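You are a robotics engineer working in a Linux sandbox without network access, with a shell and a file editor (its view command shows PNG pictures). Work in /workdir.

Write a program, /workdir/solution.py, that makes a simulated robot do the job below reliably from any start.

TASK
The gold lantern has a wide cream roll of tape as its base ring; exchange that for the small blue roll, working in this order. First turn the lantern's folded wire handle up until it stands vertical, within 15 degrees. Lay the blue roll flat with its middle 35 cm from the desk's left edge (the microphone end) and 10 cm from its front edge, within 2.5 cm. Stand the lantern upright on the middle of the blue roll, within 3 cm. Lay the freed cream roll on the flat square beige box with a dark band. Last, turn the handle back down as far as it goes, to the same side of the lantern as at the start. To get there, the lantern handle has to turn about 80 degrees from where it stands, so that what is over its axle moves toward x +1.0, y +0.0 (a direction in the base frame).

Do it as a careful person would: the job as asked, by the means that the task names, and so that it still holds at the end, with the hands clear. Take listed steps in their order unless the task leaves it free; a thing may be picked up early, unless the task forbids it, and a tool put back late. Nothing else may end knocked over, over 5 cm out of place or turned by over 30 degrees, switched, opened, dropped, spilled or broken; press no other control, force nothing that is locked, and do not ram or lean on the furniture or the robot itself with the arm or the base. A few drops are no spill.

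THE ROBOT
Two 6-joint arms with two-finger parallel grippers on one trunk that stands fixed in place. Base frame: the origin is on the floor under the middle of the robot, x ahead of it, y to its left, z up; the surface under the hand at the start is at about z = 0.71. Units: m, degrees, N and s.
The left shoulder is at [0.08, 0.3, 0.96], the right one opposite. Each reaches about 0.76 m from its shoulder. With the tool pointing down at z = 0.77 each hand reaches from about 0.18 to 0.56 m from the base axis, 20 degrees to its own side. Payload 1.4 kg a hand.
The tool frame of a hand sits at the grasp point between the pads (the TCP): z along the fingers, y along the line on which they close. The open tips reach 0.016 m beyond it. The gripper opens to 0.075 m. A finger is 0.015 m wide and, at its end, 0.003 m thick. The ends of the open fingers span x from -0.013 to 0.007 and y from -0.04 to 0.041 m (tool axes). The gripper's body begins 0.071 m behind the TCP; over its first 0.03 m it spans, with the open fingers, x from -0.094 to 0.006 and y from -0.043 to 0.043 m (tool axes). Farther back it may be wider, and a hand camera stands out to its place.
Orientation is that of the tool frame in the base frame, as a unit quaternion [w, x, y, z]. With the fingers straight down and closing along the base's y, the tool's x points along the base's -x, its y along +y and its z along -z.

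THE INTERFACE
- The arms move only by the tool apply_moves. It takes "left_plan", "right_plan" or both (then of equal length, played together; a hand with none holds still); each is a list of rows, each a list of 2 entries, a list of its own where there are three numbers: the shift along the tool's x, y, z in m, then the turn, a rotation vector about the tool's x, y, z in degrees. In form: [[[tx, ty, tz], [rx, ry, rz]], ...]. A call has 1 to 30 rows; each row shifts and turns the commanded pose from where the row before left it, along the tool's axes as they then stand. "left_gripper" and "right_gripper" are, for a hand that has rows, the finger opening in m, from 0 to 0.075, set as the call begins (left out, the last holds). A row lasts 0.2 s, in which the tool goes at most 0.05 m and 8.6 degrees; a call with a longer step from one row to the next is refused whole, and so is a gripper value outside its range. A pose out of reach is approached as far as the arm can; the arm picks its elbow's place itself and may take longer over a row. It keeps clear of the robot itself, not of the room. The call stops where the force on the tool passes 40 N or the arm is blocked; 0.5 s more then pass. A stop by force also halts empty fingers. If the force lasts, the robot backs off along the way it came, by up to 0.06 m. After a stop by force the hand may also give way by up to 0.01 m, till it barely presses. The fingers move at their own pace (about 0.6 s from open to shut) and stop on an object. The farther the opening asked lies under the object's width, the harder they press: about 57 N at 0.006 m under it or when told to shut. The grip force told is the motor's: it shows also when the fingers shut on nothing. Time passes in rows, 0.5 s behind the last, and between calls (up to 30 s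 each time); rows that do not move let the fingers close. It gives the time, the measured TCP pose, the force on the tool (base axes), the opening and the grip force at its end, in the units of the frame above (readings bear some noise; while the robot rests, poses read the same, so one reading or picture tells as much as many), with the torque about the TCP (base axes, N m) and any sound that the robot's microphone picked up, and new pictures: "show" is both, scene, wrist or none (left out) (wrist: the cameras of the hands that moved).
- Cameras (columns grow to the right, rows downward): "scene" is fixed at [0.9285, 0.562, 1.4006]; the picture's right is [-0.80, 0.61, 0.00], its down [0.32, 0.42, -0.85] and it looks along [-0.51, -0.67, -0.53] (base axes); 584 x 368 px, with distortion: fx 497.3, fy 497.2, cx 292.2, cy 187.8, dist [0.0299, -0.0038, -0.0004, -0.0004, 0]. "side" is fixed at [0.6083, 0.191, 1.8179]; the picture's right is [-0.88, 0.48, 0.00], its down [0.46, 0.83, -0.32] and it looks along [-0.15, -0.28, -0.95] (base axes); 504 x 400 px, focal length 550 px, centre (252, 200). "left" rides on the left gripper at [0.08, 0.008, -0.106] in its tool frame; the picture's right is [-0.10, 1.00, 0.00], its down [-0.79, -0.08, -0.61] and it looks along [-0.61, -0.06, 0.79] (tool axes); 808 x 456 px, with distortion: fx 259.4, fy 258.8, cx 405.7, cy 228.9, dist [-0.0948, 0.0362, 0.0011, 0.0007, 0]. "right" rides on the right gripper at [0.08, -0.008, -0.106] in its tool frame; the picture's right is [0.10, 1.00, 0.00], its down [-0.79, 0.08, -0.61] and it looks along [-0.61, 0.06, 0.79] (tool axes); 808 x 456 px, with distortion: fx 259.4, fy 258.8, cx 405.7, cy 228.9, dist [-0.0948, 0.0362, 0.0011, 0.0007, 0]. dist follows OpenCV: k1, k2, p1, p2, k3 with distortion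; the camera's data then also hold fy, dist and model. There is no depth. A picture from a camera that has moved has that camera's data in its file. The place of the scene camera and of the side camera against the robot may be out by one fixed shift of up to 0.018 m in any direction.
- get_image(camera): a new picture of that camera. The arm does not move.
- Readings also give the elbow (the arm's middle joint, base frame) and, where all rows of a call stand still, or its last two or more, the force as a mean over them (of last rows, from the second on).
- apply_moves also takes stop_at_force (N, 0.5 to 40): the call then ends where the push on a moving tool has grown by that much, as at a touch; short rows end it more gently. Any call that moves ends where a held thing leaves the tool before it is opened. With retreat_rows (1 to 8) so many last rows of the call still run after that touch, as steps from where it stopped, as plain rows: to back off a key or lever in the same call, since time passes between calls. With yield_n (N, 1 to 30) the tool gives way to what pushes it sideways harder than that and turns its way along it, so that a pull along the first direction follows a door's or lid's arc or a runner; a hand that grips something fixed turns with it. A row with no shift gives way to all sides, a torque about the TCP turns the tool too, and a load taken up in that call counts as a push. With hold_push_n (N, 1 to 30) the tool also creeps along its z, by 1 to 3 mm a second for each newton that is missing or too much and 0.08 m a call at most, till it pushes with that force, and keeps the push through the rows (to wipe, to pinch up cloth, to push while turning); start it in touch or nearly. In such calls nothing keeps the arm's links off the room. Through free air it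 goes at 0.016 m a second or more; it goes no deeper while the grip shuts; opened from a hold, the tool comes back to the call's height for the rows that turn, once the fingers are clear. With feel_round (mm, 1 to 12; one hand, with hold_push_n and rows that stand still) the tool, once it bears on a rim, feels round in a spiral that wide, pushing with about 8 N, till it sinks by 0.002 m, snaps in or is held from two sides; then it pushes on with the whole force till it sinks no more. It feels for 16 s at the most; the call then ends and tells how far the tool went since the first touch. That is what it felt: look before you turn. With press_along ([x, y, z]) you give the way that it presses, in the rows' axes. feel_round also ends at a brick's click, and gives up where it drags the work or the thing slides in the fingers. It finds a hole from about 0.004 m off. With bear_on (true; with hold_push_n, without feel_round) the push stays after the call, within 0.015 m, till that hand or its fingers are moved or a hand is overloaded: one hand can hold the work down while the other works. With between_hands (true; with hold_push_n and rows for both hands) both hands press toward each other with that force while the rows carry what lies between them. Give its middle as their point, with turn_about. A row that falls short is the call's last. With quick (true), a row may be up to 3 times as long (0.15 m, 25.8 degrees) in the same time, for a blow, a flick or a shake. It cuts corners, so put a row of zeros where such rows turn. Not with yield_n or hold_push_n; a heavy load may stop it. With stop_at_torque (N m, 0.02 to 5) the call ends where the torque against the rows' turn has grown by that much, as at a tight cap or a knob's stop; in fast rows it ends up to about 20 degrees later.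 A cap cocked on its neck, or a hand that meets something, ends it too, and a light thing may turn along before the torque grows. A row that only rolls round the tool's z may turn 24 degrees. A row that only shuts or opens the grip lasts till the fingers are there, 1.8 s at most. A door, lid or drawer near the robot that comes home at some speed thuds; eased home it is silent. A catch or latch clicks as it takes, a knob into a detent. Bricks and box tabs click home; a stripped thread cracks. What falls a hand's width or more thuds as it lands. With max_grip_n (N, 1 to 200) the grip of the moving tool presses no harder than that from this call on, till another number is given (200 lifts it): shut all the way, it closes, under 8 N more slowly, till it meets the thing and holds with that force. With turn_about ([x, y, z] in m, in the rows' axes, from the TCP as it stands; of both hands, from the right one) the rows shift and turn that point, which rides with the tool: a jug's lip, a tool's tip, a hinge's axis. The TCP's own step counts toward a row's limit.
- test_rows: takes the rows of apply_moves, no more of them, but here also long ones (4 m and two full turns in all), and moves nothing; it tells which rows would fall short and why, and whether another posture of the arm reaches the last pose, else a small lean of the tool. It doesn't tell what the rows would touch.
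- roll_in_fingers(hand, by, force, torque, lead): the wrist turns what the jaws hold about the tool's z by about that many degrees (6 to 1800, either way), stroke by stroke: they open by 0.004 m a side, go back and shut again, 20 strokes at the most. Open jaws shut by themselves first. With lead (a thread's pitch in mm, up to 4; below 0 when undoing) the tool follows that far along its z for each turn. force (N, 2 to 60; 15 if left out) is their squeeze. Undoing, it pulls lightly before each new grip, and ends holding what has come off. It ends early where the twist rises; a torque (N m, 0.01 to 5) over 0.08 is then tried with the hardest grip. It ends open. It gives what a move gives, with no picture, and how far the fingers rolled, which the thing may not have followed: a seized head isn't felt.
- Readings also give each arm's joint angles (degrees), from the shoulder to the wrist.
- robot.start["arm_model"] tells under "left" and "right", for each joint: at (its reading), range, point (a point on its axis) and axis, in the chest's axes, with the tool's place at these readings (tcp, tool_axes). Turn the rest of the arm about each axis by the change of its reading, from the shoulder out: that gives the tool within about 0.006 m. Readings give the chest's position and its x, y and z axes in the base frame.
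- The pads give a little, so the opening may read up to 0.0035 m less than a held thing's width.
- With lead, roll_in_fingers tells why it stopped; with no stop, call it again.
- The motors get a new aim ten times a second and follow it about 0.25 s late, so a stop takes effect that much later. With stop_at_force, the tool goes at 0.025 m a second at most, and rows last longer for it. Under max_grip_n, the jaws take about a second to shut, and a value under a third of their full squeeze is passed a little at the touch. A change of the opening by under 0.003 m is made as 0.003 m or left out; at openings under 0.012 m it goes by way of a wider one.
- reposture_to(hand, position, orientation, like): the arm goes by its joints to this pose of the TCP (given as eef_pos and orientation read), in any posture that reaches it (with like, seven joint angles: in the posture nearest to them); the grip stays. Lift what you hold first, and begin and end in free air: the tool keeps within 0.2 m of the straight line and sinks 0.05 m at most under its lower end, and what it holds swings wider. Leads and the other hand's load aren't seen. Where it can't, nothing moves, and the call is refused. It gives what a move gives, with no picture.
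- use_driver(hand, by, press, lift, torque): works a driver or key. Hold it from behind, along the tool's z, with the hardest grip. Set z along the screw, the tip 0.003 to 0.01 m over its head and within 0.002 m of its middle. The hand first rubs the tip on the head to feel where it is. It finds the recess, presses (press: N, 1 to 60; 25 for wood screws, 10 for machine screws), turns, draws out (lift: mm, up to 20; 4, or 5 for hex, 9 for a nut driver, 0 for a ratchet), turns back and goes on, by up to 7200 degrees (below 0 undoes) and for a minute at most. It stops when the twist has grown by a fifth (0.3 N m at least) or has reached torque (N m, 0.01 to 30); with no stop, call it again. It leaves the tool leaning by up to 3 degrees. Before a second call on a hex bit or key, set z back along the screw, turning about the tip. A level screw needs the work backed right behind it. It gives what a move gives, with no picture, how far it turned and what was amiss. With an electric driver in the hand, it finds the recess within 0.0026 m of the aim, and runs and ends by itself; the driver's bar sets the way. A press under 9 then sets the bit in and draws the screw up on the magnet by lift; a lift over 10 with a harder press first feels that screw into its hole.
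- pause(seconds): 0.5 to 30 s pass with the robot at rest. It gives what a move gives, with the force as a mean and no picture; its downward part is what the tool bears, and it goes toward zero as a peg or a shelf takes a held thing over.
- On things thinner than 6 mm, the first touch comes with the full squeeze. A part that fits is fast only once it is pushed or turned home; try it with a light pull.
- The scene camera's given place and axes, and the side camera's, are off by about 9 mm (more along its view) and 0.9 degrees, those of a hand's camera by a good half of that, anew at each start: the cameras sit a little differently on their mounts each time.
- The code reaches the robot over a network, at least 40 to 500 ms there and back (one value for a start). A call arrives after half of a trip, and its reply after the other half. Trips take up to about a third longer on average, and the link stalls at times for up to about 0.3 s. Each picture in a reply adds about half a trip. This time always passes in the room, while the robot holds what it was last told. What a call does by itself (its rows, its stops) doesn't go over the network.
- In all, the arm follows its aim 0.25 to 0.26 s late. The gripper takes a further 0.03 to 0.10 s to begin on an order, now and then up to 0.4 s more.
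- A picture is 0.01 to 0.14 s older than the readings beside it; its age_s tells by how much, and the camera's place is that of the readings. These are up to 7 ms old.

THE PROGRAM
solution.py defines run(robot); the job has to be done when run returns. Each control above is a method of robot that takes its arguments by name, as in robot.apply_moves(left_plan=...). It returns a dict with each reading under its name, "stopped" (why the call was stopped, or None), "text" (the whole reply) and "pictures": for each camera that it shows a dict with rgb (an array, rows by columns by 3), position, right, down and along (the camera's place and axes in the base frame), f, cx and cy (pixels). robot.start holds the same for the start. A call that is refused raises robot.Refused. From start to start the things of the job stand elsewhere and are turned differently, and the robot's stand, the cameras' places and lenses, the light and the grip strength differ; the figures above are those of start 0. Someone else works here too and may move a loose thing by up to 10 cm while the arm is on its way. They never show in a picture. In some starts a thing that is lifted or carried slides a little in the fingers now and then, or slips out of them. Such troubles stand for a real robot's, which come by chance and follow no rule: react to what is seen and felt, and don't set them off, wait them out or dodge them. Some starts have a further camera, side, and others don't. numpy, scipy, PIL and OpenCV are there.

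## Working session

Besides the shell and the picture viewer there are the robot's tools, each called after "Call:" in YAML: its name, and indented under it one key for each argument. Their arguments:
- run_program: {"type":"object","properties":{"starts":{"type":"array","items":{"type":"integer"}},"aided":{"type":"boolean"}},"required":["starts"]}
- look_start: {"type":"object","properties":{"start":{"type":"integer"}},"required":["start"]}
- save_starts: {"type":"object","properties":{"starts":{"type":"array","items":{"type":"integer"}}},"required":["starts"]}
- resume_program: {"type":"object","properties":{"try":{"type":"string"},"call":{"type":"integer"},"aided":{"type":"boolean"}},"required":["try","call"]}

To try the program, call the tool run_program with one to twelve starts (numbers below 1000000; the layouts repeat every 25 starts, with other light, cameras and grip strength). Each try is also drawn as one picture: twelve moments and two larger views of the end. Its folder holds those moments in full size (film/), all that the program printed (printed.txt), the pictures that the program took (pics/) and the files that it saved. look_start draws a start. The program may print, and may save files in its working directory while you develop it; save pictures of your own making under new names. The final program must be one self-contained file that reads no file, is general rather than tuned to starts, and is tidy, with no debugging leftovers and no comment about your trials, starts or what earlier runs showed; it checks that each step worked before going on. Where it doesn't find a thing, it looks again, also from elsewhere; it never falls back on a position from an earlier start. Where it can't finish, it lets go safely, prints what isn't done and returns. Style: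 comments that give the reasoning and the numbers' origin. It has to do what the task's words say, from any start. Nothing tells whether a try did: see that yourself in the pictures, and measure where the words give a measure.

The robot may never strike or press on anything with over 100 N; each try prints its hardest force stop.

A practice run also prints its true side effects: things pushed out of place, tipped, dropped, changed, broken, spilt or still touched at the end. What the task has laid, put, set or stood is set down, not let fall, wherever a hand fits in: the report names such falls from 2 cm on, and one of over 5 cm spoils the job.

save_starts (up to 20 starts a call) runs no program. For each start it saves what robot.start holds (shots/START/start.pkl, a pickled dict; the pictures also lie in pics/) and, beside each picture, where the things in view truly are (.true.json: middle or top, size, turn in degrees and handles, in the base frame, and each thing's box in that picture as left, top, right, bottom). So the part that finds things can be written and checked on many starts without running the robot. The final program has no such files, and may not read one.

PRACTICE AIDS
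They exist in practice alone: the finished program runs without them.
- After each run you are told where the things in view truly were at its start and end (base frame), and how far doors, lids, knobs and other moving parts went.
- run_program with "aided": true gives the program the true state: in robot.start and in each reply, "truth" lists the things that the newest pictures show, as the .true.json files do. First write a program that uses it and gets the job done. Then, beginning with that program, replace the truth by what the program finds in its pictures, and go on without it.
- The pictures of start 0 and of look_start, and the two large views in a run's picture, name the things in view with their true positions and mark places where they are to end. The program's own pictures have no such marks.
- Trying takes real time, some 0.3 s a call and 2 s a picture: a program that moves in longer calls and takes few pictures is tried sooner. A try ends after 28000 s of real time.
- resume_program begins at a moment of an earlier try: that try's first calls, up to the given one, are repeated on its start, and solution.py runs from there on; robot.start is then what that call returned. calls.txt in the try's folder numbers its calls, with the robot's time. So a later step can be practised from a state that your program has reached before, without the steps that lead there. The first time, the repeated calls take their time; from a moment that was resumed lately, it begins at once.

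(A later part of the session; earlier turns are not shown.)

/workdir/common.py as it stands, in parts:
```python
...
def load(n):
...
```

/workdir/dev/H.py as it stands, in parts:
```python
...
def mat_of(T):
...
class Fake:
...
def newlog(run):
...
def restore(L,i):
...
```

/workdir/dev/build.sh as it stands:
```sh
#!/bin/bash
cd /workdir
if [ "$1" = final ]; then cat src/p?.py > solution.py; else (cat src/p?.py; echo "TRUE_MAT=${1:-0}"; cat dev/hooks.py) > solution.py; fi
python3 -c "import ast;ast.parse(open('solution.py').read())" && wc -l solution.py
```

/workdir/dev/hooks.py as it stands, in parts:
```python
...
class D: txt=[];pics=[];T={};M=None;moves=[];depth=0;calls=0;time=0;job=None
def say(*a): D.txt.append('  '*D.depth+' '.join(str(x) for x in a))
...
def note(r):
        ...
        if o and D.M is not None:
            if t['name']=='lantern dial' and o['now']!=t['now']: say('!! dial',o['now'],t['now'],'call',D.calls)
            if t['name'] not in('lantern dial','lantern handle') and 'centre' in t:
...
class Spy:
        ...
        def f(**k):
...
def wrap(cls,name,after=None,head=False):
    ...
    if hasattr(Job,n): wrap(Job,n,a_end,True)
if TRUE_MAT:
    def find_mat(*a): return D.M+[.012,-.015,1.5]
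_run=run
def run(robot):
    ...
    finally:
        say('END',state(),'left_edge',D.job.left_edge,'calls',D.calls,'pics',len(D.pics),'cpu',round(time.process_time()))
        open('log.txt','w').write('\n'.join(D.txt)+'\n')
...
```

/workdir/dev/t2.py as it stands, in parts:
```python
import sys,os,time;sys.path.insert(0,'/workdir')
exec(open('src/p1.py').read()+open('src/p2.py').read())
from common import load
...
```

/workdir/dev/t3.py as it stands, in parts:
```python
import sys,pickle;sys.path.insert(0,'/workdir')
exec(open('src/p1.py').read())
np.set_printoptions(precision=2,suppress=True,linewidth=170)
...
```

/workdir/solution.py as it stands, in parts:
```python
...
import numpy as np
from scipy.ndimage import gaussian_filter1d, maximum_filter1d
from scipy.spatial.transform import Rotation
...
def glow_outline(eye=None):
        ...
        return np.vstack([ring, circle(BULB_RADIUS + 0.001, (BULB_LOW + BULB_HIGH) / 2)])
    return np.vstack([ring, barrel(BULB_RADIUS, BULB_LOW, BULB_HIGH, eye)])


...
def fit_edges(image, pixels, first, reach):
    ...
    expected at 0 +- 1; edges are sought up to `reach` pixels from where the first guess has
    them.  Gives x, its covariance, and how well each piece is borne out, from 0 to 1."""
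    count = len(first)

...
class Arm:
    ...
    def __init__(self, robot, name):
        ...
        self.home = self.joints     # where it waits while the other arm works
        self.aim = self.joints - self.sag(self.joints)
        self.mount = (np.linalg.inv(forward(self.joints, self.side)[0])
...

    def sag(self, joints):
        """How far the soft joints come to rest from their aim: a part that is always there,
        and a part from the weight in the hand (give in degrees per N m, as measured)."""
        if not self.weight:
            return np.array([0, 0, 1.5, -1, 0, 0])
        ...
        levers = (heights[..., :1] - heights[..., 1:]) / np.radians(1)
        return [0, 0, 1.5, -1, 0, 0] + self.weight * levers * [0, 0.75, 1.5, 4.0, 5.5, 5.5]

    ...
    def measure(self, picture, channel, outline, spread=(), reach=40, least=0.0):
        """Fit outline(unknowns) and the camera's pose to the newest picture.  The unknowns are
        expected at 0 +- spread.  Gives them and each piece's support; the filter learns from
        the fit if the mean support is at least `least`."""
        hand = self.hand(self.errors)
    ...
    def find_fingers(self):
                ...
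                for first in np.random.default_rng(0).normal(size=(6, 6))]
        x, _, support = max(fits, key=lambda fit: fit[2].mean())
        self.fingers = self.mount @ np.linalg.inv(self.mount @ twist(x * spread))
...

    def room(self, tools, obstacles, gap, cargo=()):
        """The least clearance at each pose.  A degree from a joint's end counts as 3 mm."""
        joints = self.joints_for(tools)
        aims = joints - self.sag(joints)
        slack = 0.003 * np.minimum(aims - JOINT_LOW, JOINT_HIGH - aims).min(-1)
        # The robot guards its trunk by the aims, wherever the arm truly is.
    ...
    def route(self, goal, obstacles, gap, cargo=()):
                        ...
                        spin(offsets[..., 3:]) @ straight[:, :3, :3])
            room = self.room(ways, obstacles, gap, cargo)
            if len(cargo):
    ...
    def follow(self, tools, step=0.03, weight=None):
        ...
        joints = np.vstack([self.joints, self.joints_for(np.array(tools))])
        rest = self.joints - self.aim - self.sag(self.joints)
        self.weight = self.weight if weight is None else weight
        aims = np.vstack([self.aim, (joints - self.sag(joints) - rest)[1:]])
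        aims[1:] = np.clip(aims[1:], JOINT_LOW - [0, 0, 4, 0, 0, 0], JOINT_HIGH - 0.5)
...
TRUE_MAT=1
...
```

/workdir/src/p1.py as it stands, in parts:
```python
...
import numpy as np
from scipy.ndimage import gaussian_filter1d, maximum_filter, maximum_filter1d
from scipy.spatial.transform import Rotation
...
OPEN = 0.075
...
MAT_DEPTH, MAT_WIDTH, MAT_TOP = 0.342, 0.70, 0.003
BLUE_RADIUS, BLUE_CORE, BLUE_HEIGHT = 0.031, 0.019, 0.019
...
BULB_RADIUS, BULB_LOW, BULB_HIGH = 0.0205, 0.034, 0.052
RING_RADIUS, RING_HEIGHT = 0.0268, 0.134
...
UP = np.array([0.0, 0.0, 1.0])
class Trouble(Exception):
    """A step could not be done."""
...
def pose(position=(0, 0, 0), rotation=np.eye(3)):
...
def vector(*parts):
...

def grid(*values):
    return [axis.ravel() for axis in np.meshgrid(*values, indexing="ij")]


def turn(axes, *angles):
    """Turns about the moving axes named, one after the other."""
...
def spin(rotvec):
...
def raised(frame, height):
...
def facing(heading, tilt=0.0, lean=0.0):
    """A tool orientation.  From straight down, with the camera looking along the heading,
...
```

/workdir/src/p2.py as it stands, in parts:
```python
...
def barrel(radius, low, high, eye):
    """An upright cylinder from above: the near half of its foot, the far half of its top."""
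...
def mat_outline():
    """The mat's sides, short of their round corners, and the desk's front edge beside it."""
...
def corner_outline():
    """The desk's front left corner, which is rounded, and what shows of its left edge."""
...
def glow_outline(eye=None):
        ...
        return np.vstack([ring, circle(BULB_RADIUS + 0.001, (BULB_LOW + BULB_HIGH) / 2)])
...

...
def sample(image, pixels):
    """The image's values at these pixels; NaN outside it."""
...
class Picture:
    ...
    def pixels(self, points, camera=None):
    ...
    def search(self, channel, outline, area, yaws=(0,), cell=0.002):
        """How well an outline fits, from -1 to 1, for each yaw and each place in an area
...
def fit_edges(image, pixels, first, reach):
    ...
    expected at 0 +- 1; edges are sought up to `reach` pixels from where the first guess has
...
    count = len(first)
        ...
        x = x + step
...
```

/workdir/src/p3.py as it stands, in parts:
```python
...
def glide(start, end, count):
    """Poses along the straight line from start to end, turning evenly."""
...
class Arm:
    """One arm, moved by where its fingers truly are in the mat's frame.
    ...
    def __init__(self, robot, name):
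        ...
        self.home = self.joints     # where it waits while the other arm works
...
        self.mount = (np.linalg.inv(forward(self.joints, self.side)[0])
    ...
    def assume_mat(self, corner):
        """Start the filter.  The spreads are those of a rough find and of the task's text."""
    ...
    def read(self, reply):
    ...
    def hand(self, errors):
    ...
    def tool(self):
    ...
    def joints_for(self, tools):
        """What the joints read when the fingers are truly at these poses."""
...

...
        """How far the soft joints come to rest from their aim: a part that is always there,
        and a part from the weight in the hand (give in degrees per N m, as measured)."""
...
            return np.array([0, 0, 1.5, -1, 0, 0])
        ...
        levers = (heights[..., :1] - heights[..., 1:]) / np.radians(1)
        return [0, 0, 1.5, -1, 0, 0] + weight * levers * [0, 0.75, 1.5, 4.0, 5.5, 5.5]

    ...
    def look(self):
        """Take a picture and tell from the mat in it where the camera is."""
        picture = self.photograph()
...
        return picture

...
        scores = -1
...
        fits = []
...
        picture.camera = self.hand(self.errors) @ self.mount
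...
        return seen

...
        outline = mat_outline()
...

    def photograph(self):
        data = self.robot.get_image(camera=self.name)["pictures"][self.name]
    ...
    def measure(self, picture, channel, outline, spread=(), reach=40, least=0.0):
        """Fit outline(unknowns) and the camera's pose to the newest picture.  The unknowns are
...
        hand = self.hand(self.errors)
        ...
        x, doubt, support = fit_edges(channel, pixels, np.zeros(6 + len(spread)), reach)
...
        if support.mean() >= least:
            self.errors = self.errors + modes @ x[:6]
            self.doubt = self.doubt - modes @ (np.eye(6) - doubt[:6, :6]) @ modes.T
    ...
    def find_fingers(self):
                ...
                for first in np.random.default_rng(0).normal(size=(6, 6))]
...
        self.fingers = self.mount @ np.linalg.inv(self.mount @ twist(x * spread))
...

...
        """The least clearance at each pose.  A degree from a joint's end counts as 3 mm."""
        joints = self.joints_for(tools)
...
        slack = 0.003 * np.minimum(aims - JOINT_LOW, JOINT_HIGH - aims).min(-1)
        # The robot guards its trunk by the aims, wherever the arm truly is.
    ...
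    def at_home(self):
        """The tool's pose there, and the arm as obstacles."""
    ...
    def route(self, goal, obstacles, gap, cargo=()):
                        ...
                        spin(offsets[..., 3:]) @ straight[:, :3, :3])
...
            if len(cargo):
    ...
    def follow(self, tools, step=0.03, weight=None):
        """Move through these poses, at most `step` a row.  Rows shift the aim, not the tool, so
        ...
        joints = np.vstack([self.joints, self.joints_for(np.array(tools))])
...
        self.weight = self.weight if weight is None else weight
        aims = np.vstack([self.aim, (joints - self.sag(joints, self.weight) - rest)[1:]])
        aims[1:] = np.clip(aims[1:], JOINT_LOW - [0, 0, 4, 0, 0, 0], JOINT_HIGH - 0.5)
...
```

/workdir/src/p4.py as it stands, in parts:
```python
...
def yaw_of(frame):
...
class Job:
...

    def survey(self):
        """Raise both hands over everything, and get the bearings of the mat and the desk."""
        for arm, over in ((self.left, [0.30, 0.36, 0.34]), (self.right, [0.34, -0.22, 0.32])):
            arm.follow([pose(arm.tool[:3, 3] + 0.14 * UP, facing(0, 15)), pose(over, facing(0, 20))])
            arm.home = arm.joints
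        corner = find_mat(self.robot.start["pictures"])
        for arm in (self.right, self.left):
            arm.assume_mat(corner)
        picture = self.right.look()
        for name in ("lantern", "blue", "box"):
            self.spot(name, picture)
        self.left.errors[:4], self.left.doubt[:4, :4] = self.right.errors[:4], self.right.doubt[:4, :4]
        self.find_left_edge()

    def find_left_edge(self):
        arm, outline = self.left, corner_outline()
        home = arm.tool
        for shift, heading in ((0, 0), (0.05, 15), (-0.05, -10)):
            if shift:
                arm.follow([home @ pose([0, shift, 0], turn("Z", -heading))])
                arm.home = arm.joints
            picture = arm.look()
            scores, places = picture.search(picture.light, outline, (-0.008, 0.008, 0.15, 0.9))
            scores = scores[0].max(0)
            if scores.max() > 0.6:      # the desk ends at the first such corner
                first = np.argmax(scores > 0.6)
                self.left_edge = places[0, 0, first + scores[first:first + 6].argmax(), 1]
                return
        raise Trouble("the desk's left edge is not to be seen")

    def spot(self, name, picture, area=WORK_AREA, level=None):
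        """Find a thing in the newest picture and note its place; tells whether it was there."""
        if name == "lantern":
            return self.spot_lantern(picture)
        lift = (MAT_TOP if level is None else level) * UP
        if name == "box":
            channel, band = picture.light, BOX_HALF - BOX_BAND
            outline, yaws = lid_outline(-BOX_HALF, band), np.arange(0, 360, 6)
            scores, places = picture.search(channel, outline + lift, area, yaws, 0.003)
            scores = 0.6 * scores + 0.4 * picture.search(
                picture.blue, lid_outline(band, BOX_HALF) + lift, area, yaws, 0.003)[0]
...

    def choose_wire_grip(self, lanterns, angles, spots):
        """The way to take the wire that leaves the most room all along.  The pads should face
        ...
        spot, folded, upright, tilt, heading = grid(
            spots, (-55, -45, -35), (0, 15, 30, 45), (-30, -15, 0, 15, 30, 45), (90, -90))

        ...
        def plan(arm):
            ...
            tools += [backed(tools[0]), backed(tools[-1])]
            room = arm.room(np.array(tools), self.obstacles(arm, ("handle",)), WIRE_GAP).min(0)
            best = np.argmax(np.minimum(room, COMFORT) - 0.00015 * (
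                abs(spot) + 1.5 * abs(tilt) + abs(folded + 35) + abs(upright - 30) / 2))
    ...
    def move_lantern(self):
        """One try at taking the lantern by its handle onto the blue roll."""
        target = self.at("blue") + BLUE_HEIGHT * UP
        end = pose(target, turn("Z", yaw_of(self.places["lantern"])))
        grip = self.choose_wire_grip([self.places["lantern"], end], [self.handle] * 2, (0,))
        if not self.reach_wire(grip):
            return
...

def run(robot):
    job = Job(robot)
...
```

View /workdir/pics/v.jpg

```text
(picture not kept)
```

```bash
cd /workdir && python3 - <<'E'
s=open('src/p2.py').read()
s=s[:s.index('def find_mat')].rstrip('\n')+'\n\n\n'
s=s.replace('''    them.  Gives x, its covariance, and how well each piece is borne out, from 0 to 1."""''','''    them.  Gives x, its covariance, and how well each piece in view is borne out, from 0 to 1."""''')
s=s.replace('''    return x, np.linalg.inv(stiffness), support
''','''    in_view = np.isfinite(sample(image, pixels(x))).all(1)
    return x, np.linalg.inv(stiffness), support[in_view]
''')
s=s.replace('''    return np.vstack([ring, barrel(BULB_RADIUS, BULB_LOW, BULB_HIGH, eye)])''','''    bulb = barrel(BULB_RADIUS, BULB_LOW, BULB_HIGH, eye)
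    return np.vstack([ring, bulb]) if eye[2] > RING_HEIGHT + 0.04 else bulb''')
open('src/p2.py','w').write(s)

s=open('src/p3.py').read()
s=s.replace('''    def photograph(self):''','''    def find_mat(self):
        """Seek the mat anywhere ahead, for several guesses of the camera's error, and fit the
        likeliest places.  Starts the filter from the best; gives how much outline it saw."""
        self.assume_mat(np.zeros(3))
        picture, outline = self.photograph(), mat_outline()
        told, middle = picture.camera, np.array([MAT_DEPTH / 2, -MAT_WIDTH / 2, 0])
        scores = -1
        for tip in vector(*grid((-4, 0, 4), (-4, 0, 4), 0)):
            picture.camera = pose(told[:3, 3], spin(tip) @ told[:3, :3])
            tipped, places = picture.search(picture.light, outline - middle, (0.25, 1.0, -0.7, 0.5),
                                            np.arange(-75, 76, 3), 0.01)
            scores = np.maximum(scores, tipped)
        peaks = scores == maximum_filter(scores, 7)
        fits = []
        for x, y, yaw in places[peaks][np.argsort(-scores[peaks])[:8]]:
            self.assume_mat(np.r_[([x, y, 0] - turn("Z", yaw) @ middle)[:2], yaw])
            fits.append((self.fit_mat(picture), self.errors, self.doubt))
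        seen, self.errors, self.doubt = max(fits, key=lambda fit: fit[0])
        picture.camera = self.hand(self.errors) @ self.mount
        self.fits=fits;self.top=np.sort(scores[peaks])[::-1][:8]
        return seen

    def fit_mat(self, picture):
        outline = mat_outline()
        return self.measure(picture, picture.light, lambda _: outline)[1].sum()

    def photograph(self):''')
s=s.replace('''        outline = mat_outline()
        picture.mat_seen = self.measure(picture, picture.light, lambda _: outline)[1].sum()
''','''        picture.mat_seen = self.fit_mat(picture)
''')
s=s.replace('''        expected at 0 +- spread.  Gives them and each piece's support; the filter learns from
        the fit if the mean support is at least `least`."""''','''        expected at 0 +- spread.  Gives them and the support of the pieces in view; the filter
        learns from the fit if the mean support is at least `least`."""''')
s=s.replace('''        if support.mean() >= least:
''','''        support = np.r_[support, np.zeros(5)]   # so that a few pieces in view prove nothing
        if support.mean() >= least:
''')
s=s.replace("x, _, support = max(fits, key=lambda fit: fit[2].mean())","x, _, support = max(fits, key=lambda fit: fit[2].sum())")
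s=s.replace('''    def sag(self, joints):''','''    def sag(self, joints, weight):''').replace("if not self.weight:","if not weight:").replace("+ self.weight * levers","+ weight * levers")
s=s.replace("self.aim = self.joints - self.sag(self.joints)","self.aim = self.joints - self.sag(self.joints, self.weight)")
s=s.replace("rest = self.joints - self.aim - self.sag(self.joints)","rest = self.joints - self.aim - self.sag(self.joints, self.weight)")
s=s.replace("(joints - self.sag(joints) - rest)","(joints - self.sag(joints, self.weight) - rest)")
s=s.replace("def room(self, tools, obstacles, gap, cargo=()):","def room(self, tools, obstacles, gap, cargo=(), weight=0.0):").replace("aims = joints - self.sag(joints)\n","aims = joints - self.sag(joints, weight)\n")
s=s.replace("room = self.room(ways, obstacles, gap, cargo)","room = self.room(ways, obstacles, gap, cargo, self.weight)")
open('src/p3.py','w').write(s)

s=open('src/p1.py').read()
s=s.replace("import gaussian_filter1d, maximum_filter1d","import gaussian_filter1d, maximum_filter, maximum_filter1d")
s=s.replace('''def turn(axes''','''def grid(*values):
    return [axis.ravel() for axis in np.meshgrid(*values, indexing="ij")]


def turn(axes''')
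open('src/p1.py','w').write(s)
s=open('src/p4.py').read()
s=s.replace('''def grid(*values):
    return [axis.ravel() for axis in np.meshgrid(*values, indexing="ij")]


''','')
open('src/p4.py','w').write(s)
E
cat > dev/t18.py <<'E'
from H import *
from common import load
def rep(tag,a,M,t):
    c=a.picture.camera;seen=[round(f[0]) for f in a.fits]
    e=a.errors[[0,1,3]]-M
    print(tag,e.round(2),seen,a.top[[0,1,7]].round(2),round(time.time()-t,1),'BAD' if abs(e[:2]).max()>.07 or abs(e[2])>8 else '')
for arg in sys.argv[1:]:
    t=time.time()
    if arg.isdigit():
        s,T=load(int(arg));f=Fake(s);f.now=s;a=Arm(f,'right');a.find_mat();rep(arg,a,mat_of(T),t)
    else:
        L=newlog(arg);j,a,p=restore(L,0);a.find_mat();rep(arg,a,L['M'],t)
E
cd dev; python3 t18.py 008 009_start3 009_start8 009_start15 009_start21 0 1 2 3 4 5 6 7 8 9 10 11 33 58
```

```text
008 [  0.42   0.46 -89.17] [38, 26, 38, 32, 37, 27, 27, 47] [0.23 0.22 0.2 ] 6.1 BAD
009_start3 [-0.   -0.    0.43] [96, 97, 106, 106, 106, 106, 74, 15] [0.38 0.37 0.28] 6.5 
009_start8 [ 0.01 -0.   -1.71] [130, 130, 39, 42, 48, 29, 19, 43] [0.42 0.35 0.3 ] 6.8 
009_start15 [ 0.03 -0.01 -5.82] [106, 107, 106, 107, 23, 58, 50, 11] [0.38 0.34 0.25] 7.4 
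009_start21 [ 0.   -0.01 -0.07] [139, 68, 27, 76, 62, 20, 12, 56] [0.5  0.34 0.27] 6.9 
0 [-0.01 -0.    2.96] [116, 116, 55, 57, 16, 44, 115, 26] [0.3  0.3  0.21] 6.9 
1 [-0.01  0.01  1.1 ] [115, 116, 116, 50, 48, 49, 27, 10] [0.34 0.34 0.18] 7.0 
2 [ 0.    0.01 -1.42] [110, 110, 110, 39, 24, 14, 31, 35] [0.28 0.27 0.18] 6.7 
3 [ 0.01 -0.01 -0.94] [93, 93, 93, 32, 14, 36, 13, 41] [0.26 0.26 0.19] 6.9 
4 [ 0.    0.   -0.42] [114, 33, 115, 51, 19, 113, 115, 7] [0.24 0.24 0.19] 6.9 
5 [-0.01  0.    3.62] [74, 30, 74, 11, 17, 40, 12, 11] [0.23 0.23 0.2 ] 6.7 
6 [-0.01  0.01  2.83] [22, 50, 73, 101, 27, 16, 26, 24] [0.26 0.25 0.18] 6.7 
7 [ 0.01  0.01 -1.33] [85, 85, 37, 35, 85, 42, 36, 29] [0.28 0.27 0.19] 6.7 
8 [  0.42   0.46 -89.17] [38, 26, 38, 32, 37, 27, 27, 47] [0.23 0.22 0.2 ] 6.2 BAD
9 [ 0.   -0.01 -1.21] [116, 116, 47, 117, 116, 22, 30, 28] [0.23 0.22 0.19] 6.8 
10 [ 0.02 -0.   -4.89] [92, 20, 92, 92, 32, 20, 13, 57] [0.24 0.23 0.18] 6.1 
11 [ 0.03  0.01 -4.88] [88, 87, 87, 38, 16, 14, 28, 10] [0.26 0.26 0.18] 6.0 
33 [  0.52   0.48 -89.63] [21, 23, 33, 20, 32, 22, 18, 16] [0.25 0.22 0.2 ] 6.2 BAD
58 [  0.45   0.73 -85.86] [36, 20, 35, 28, 15, 35, 22, 13] [0.24 0.22 0.19] 6.8 BAD
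```

```bash
cd /workdir && python3 - <<'E'
s=open('src/p4.py').read()
a=s.index('    def survey(self):');b=s.index('    def spot(self')
s=s[:a]+'''    def survey(self):
        """Raise both hands over everything, and get the bearings of the mat and the desk.
        Until the mat is found, places are in the base frame, with z from the desk top."""
        right, left = self.right, self.left
        for arm, over in ((left, [0.30, 0.42, 0.34]), (right, [0.34, -0.22, 0.32])):
            arm.follow([pose(arm.tool[:3, 3] + 0.14 * UP, facing(0, 15)), pose(over, facing(0, 20))])
            arm.home = arm.joints
        for y, heading in ((-0.10, 35), (-0.35, -25), (-0.22, 0), (None, None)):
            if right.find_mat():
                break
            if y is None:
                raise Trouble("the desk mat is not to be seen")
            right.assume_mat(np.zeros(3))
            right.follow([pose([0.32, y, 0.34], facing(heading, 15))])
        for name in ("lantern", "blue", "box"):
            self.spot(name, right.picture)
        left.assume_mat(np.zeros(3))
        left.errors[:4], left.doubt[:4, :4] = right.errors[:4], right.doubt[:4, :4]
        self.find_left_edge()

    def find_left_edge(self):
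        """Look down at the desk's front edge, from where both the mat and the corner show."""
        arm, outline, found = self.left, corner_outline(), []
        for y in (0.25, 0.32, 0.20, 0.40):
            arm.follow(glide(arm.tool, pose([-0.03, y, 0.32], facing(0, 10)), 4)[1:])
            picture = arm.look()
            scores, places = picture.search(picture.light, outline, (-0.008, 0.008, 0.15, 0.9))
            scores = scores[0].max(0)
            if scores.max() > 0.6:      # the desk ends at the first such corner
                first = np.argmax(scores > 0.6)
                found.append(places[0, 0, first + scores[first:first + 6].argmax(), 1])
            if len(found) > 1 and abs(found[-1] - found[-2]) < 0.008:
                break
        arm.follow(glide(arm.tool, arm.at_home()[0], 4)[1:])
        self.found = found
        if not found:
            raise Trouble("the desk's left edge is not to be seen")
        self.left_edge = np.median(found)

'''+s[b:]
s=s.replace("def choose_wire_grip(self, lanterns, angles, spots):","def choose_wire_grip(self, lanterns, angles, spots, weight=0.0):")
s=s.replace("(-30, -15, 0, 15, 30, 45), (90, -90))","range(-30, 61, 15), (90, -90))")
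s=s.replace('''            room = arm.room(np.array(tools), self.obstacles(arm, ("handle",)), WIRE_GAP).min(0)
''','''            room = arm.room(np.array(tools), self.obstacles(arm, ("handle",)), WIRE_GAP,
                            weight=weight).min(0)
''')
s=s.replace('''        target = self.at("blue") + BLUE_HEIGHT * UP
        end = pose(target, turn("Z", yaw_of(self.places["lantern"])))
        grip = self.choose_wire_grip([self.places["lantern"], end], [self.handle] * 2, (0,))
''','''        # Square to the desk, the handle would pass the microphone's tip by 8 mm; turned by
        # 20 degrees and set 4 mm to the right, it has over 20.
        start, target = self.places["lantern"], self.at("blue") + [0, -0.004, BLUE_HEIGHT]
        end = pose(target, turn("Z", 20 + 180 * round((yaw_of(start) - 20) / 180)))
        grip = self.choose_wire_grip([start, raised(start, 0.02), raised(end, 0.03), end],
                                     [self.handle] * 4, (0,), LANTERN_WEIGHT)
''')
s=s[:s.index('def run(robot):')]+'''    def give_up(self):
        """Set down what is held, and get the hand out of the way if there is room."""
        arm = self.arm
        if arm.grip == 0:
            arm.set_down(0.01)
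            arm.set_grip(min(arm.gap + 0.03, OPEN))
            arm.follow([backed(arm.tool)], 0.012)


def run(robot):
    job = Job(robot)
    job.survey()
    job.raise_handle()
    job.lay_blue()
    job.stand_lantern()
    job.lay_cream()
    job.fold_handle()
    job.go_home()
'''
open('src/p4.py','w').write(s)
s=open('src/p3.py').read()
s=s.replace('''likeliest places.  Starts the filter from the best; gives how much outline it saw."""''','''likeliest places.  Starts the filter from the best, and tells whether it is the mat:
        that bears out about 100 pieces of the outline or more, and other things under 60."""''')
s=s.replace('''        self.fits=fits;self.top=np.sort(scores[peaks])[::-1][:8]
        return seen
''','''        self.fits=fits;self.top=np.sort(scores[peaks])[::-1][:8]
        return seen > 80
''')
open('src/p3.py','w').write(s)
s=open('dev/hooks.py').read()
s=s.replace('''if TRUE_MAT:
    def find_mat(*a): return D.M+[.012,-.015,1.5]
''','''wrap(Arm,'find_mat',lambda s,r:say('mat',r,[round(f[0]) for f in s.fits],s.top.round(2),s.errors[:4],D.M))
''').replace("D.job.left_edge,","np.round(getattr(D.job,'found',0),3),")
s=s.replace("if t['name']=='lantern dial' and o['now']!=t['now']: say('!! dial',o['now'],t['now'],'call',D.calls)","if 'now' in t and t['name']!='lantern handle' and abs(o['now']-t['now'])>.15: say('!! turned',t['name'],o['now'],t['now'],'call',D.calls)")
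open('dev/hooks.py','w').write(s)
E
cat > dev/t19.py <<'E'
from H import *
L=newlog('009_start3');j,a,p=restore(L,0)
for M in [(.292,.008,0),(.392,.008,0),(.292,-.042,0),(.448,.106,45)]:
    a=j.left;a.assume_mat(np.array(M))
    for y in(.25,.32,.2,.4): print(M,y,a.joints_for(pose([-.03,y,.32],facing(0,10))).round())
E
cd dev; python3 t19.py; ./build.sh 0
```

```text
(0.292, 0.008, 0) 0.25 [-11. -13. 103.  79.  -2. -11.]
(0.292, 0.008, 0) 0.32 [  7. -13. 104.  79.   1.   7.]
(0.292, 0.008, 0) 0.2 [-23.  -9. 101.  79.  -4. -23.]
(0.292, 0.008, 0) 0.4 [ 27.  -8. 100.  79.   4.  26.]
(0.392, 0.008, 0) 0.25 [-8.  9. 83. 79. -1. -7.]
(0.392, 0.008, 0) 0.32 [ 5.  8. 83. 78.  1.  5.]
(0.392, 0.008, 0) 0.2 [-16.  11.  80.  79.  -3. -16.]
(0.392, 0.008, 0) 0.4 [19. 12. 78. 80.  3. 19.]
(0.292, -0.042, 0) 0.25 [-23.  -9. 101.  79.  -4. -23.]
(0.292, -0.042, 0) 0.32 [ -6. -13. 104.  79.  -1.  -6.]
(0.292, -0.042, 0) 0.2 [-33.  -4.  96.  80.  -5. -33.]
(0.292, -0.042, 0) 0.4 [ 15. -12. 103.  79.   3.  15.]
(0.448, 0.106, 45) 0.25 [ -8. -15. 105.  84.  -8. -53.]
(0.448, 0.106, 45) 0.32 [  8. -27. 112.  86.  -6. -37.]
(0.448, 0.106, 45) 0.2 [-15.  -6.  98.  83.  -9. -60.]
(0.448, 0.106, 45) 0.4 [ 40. -33. 115.  88.  -1.  -5.]
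1279 solution.py
```

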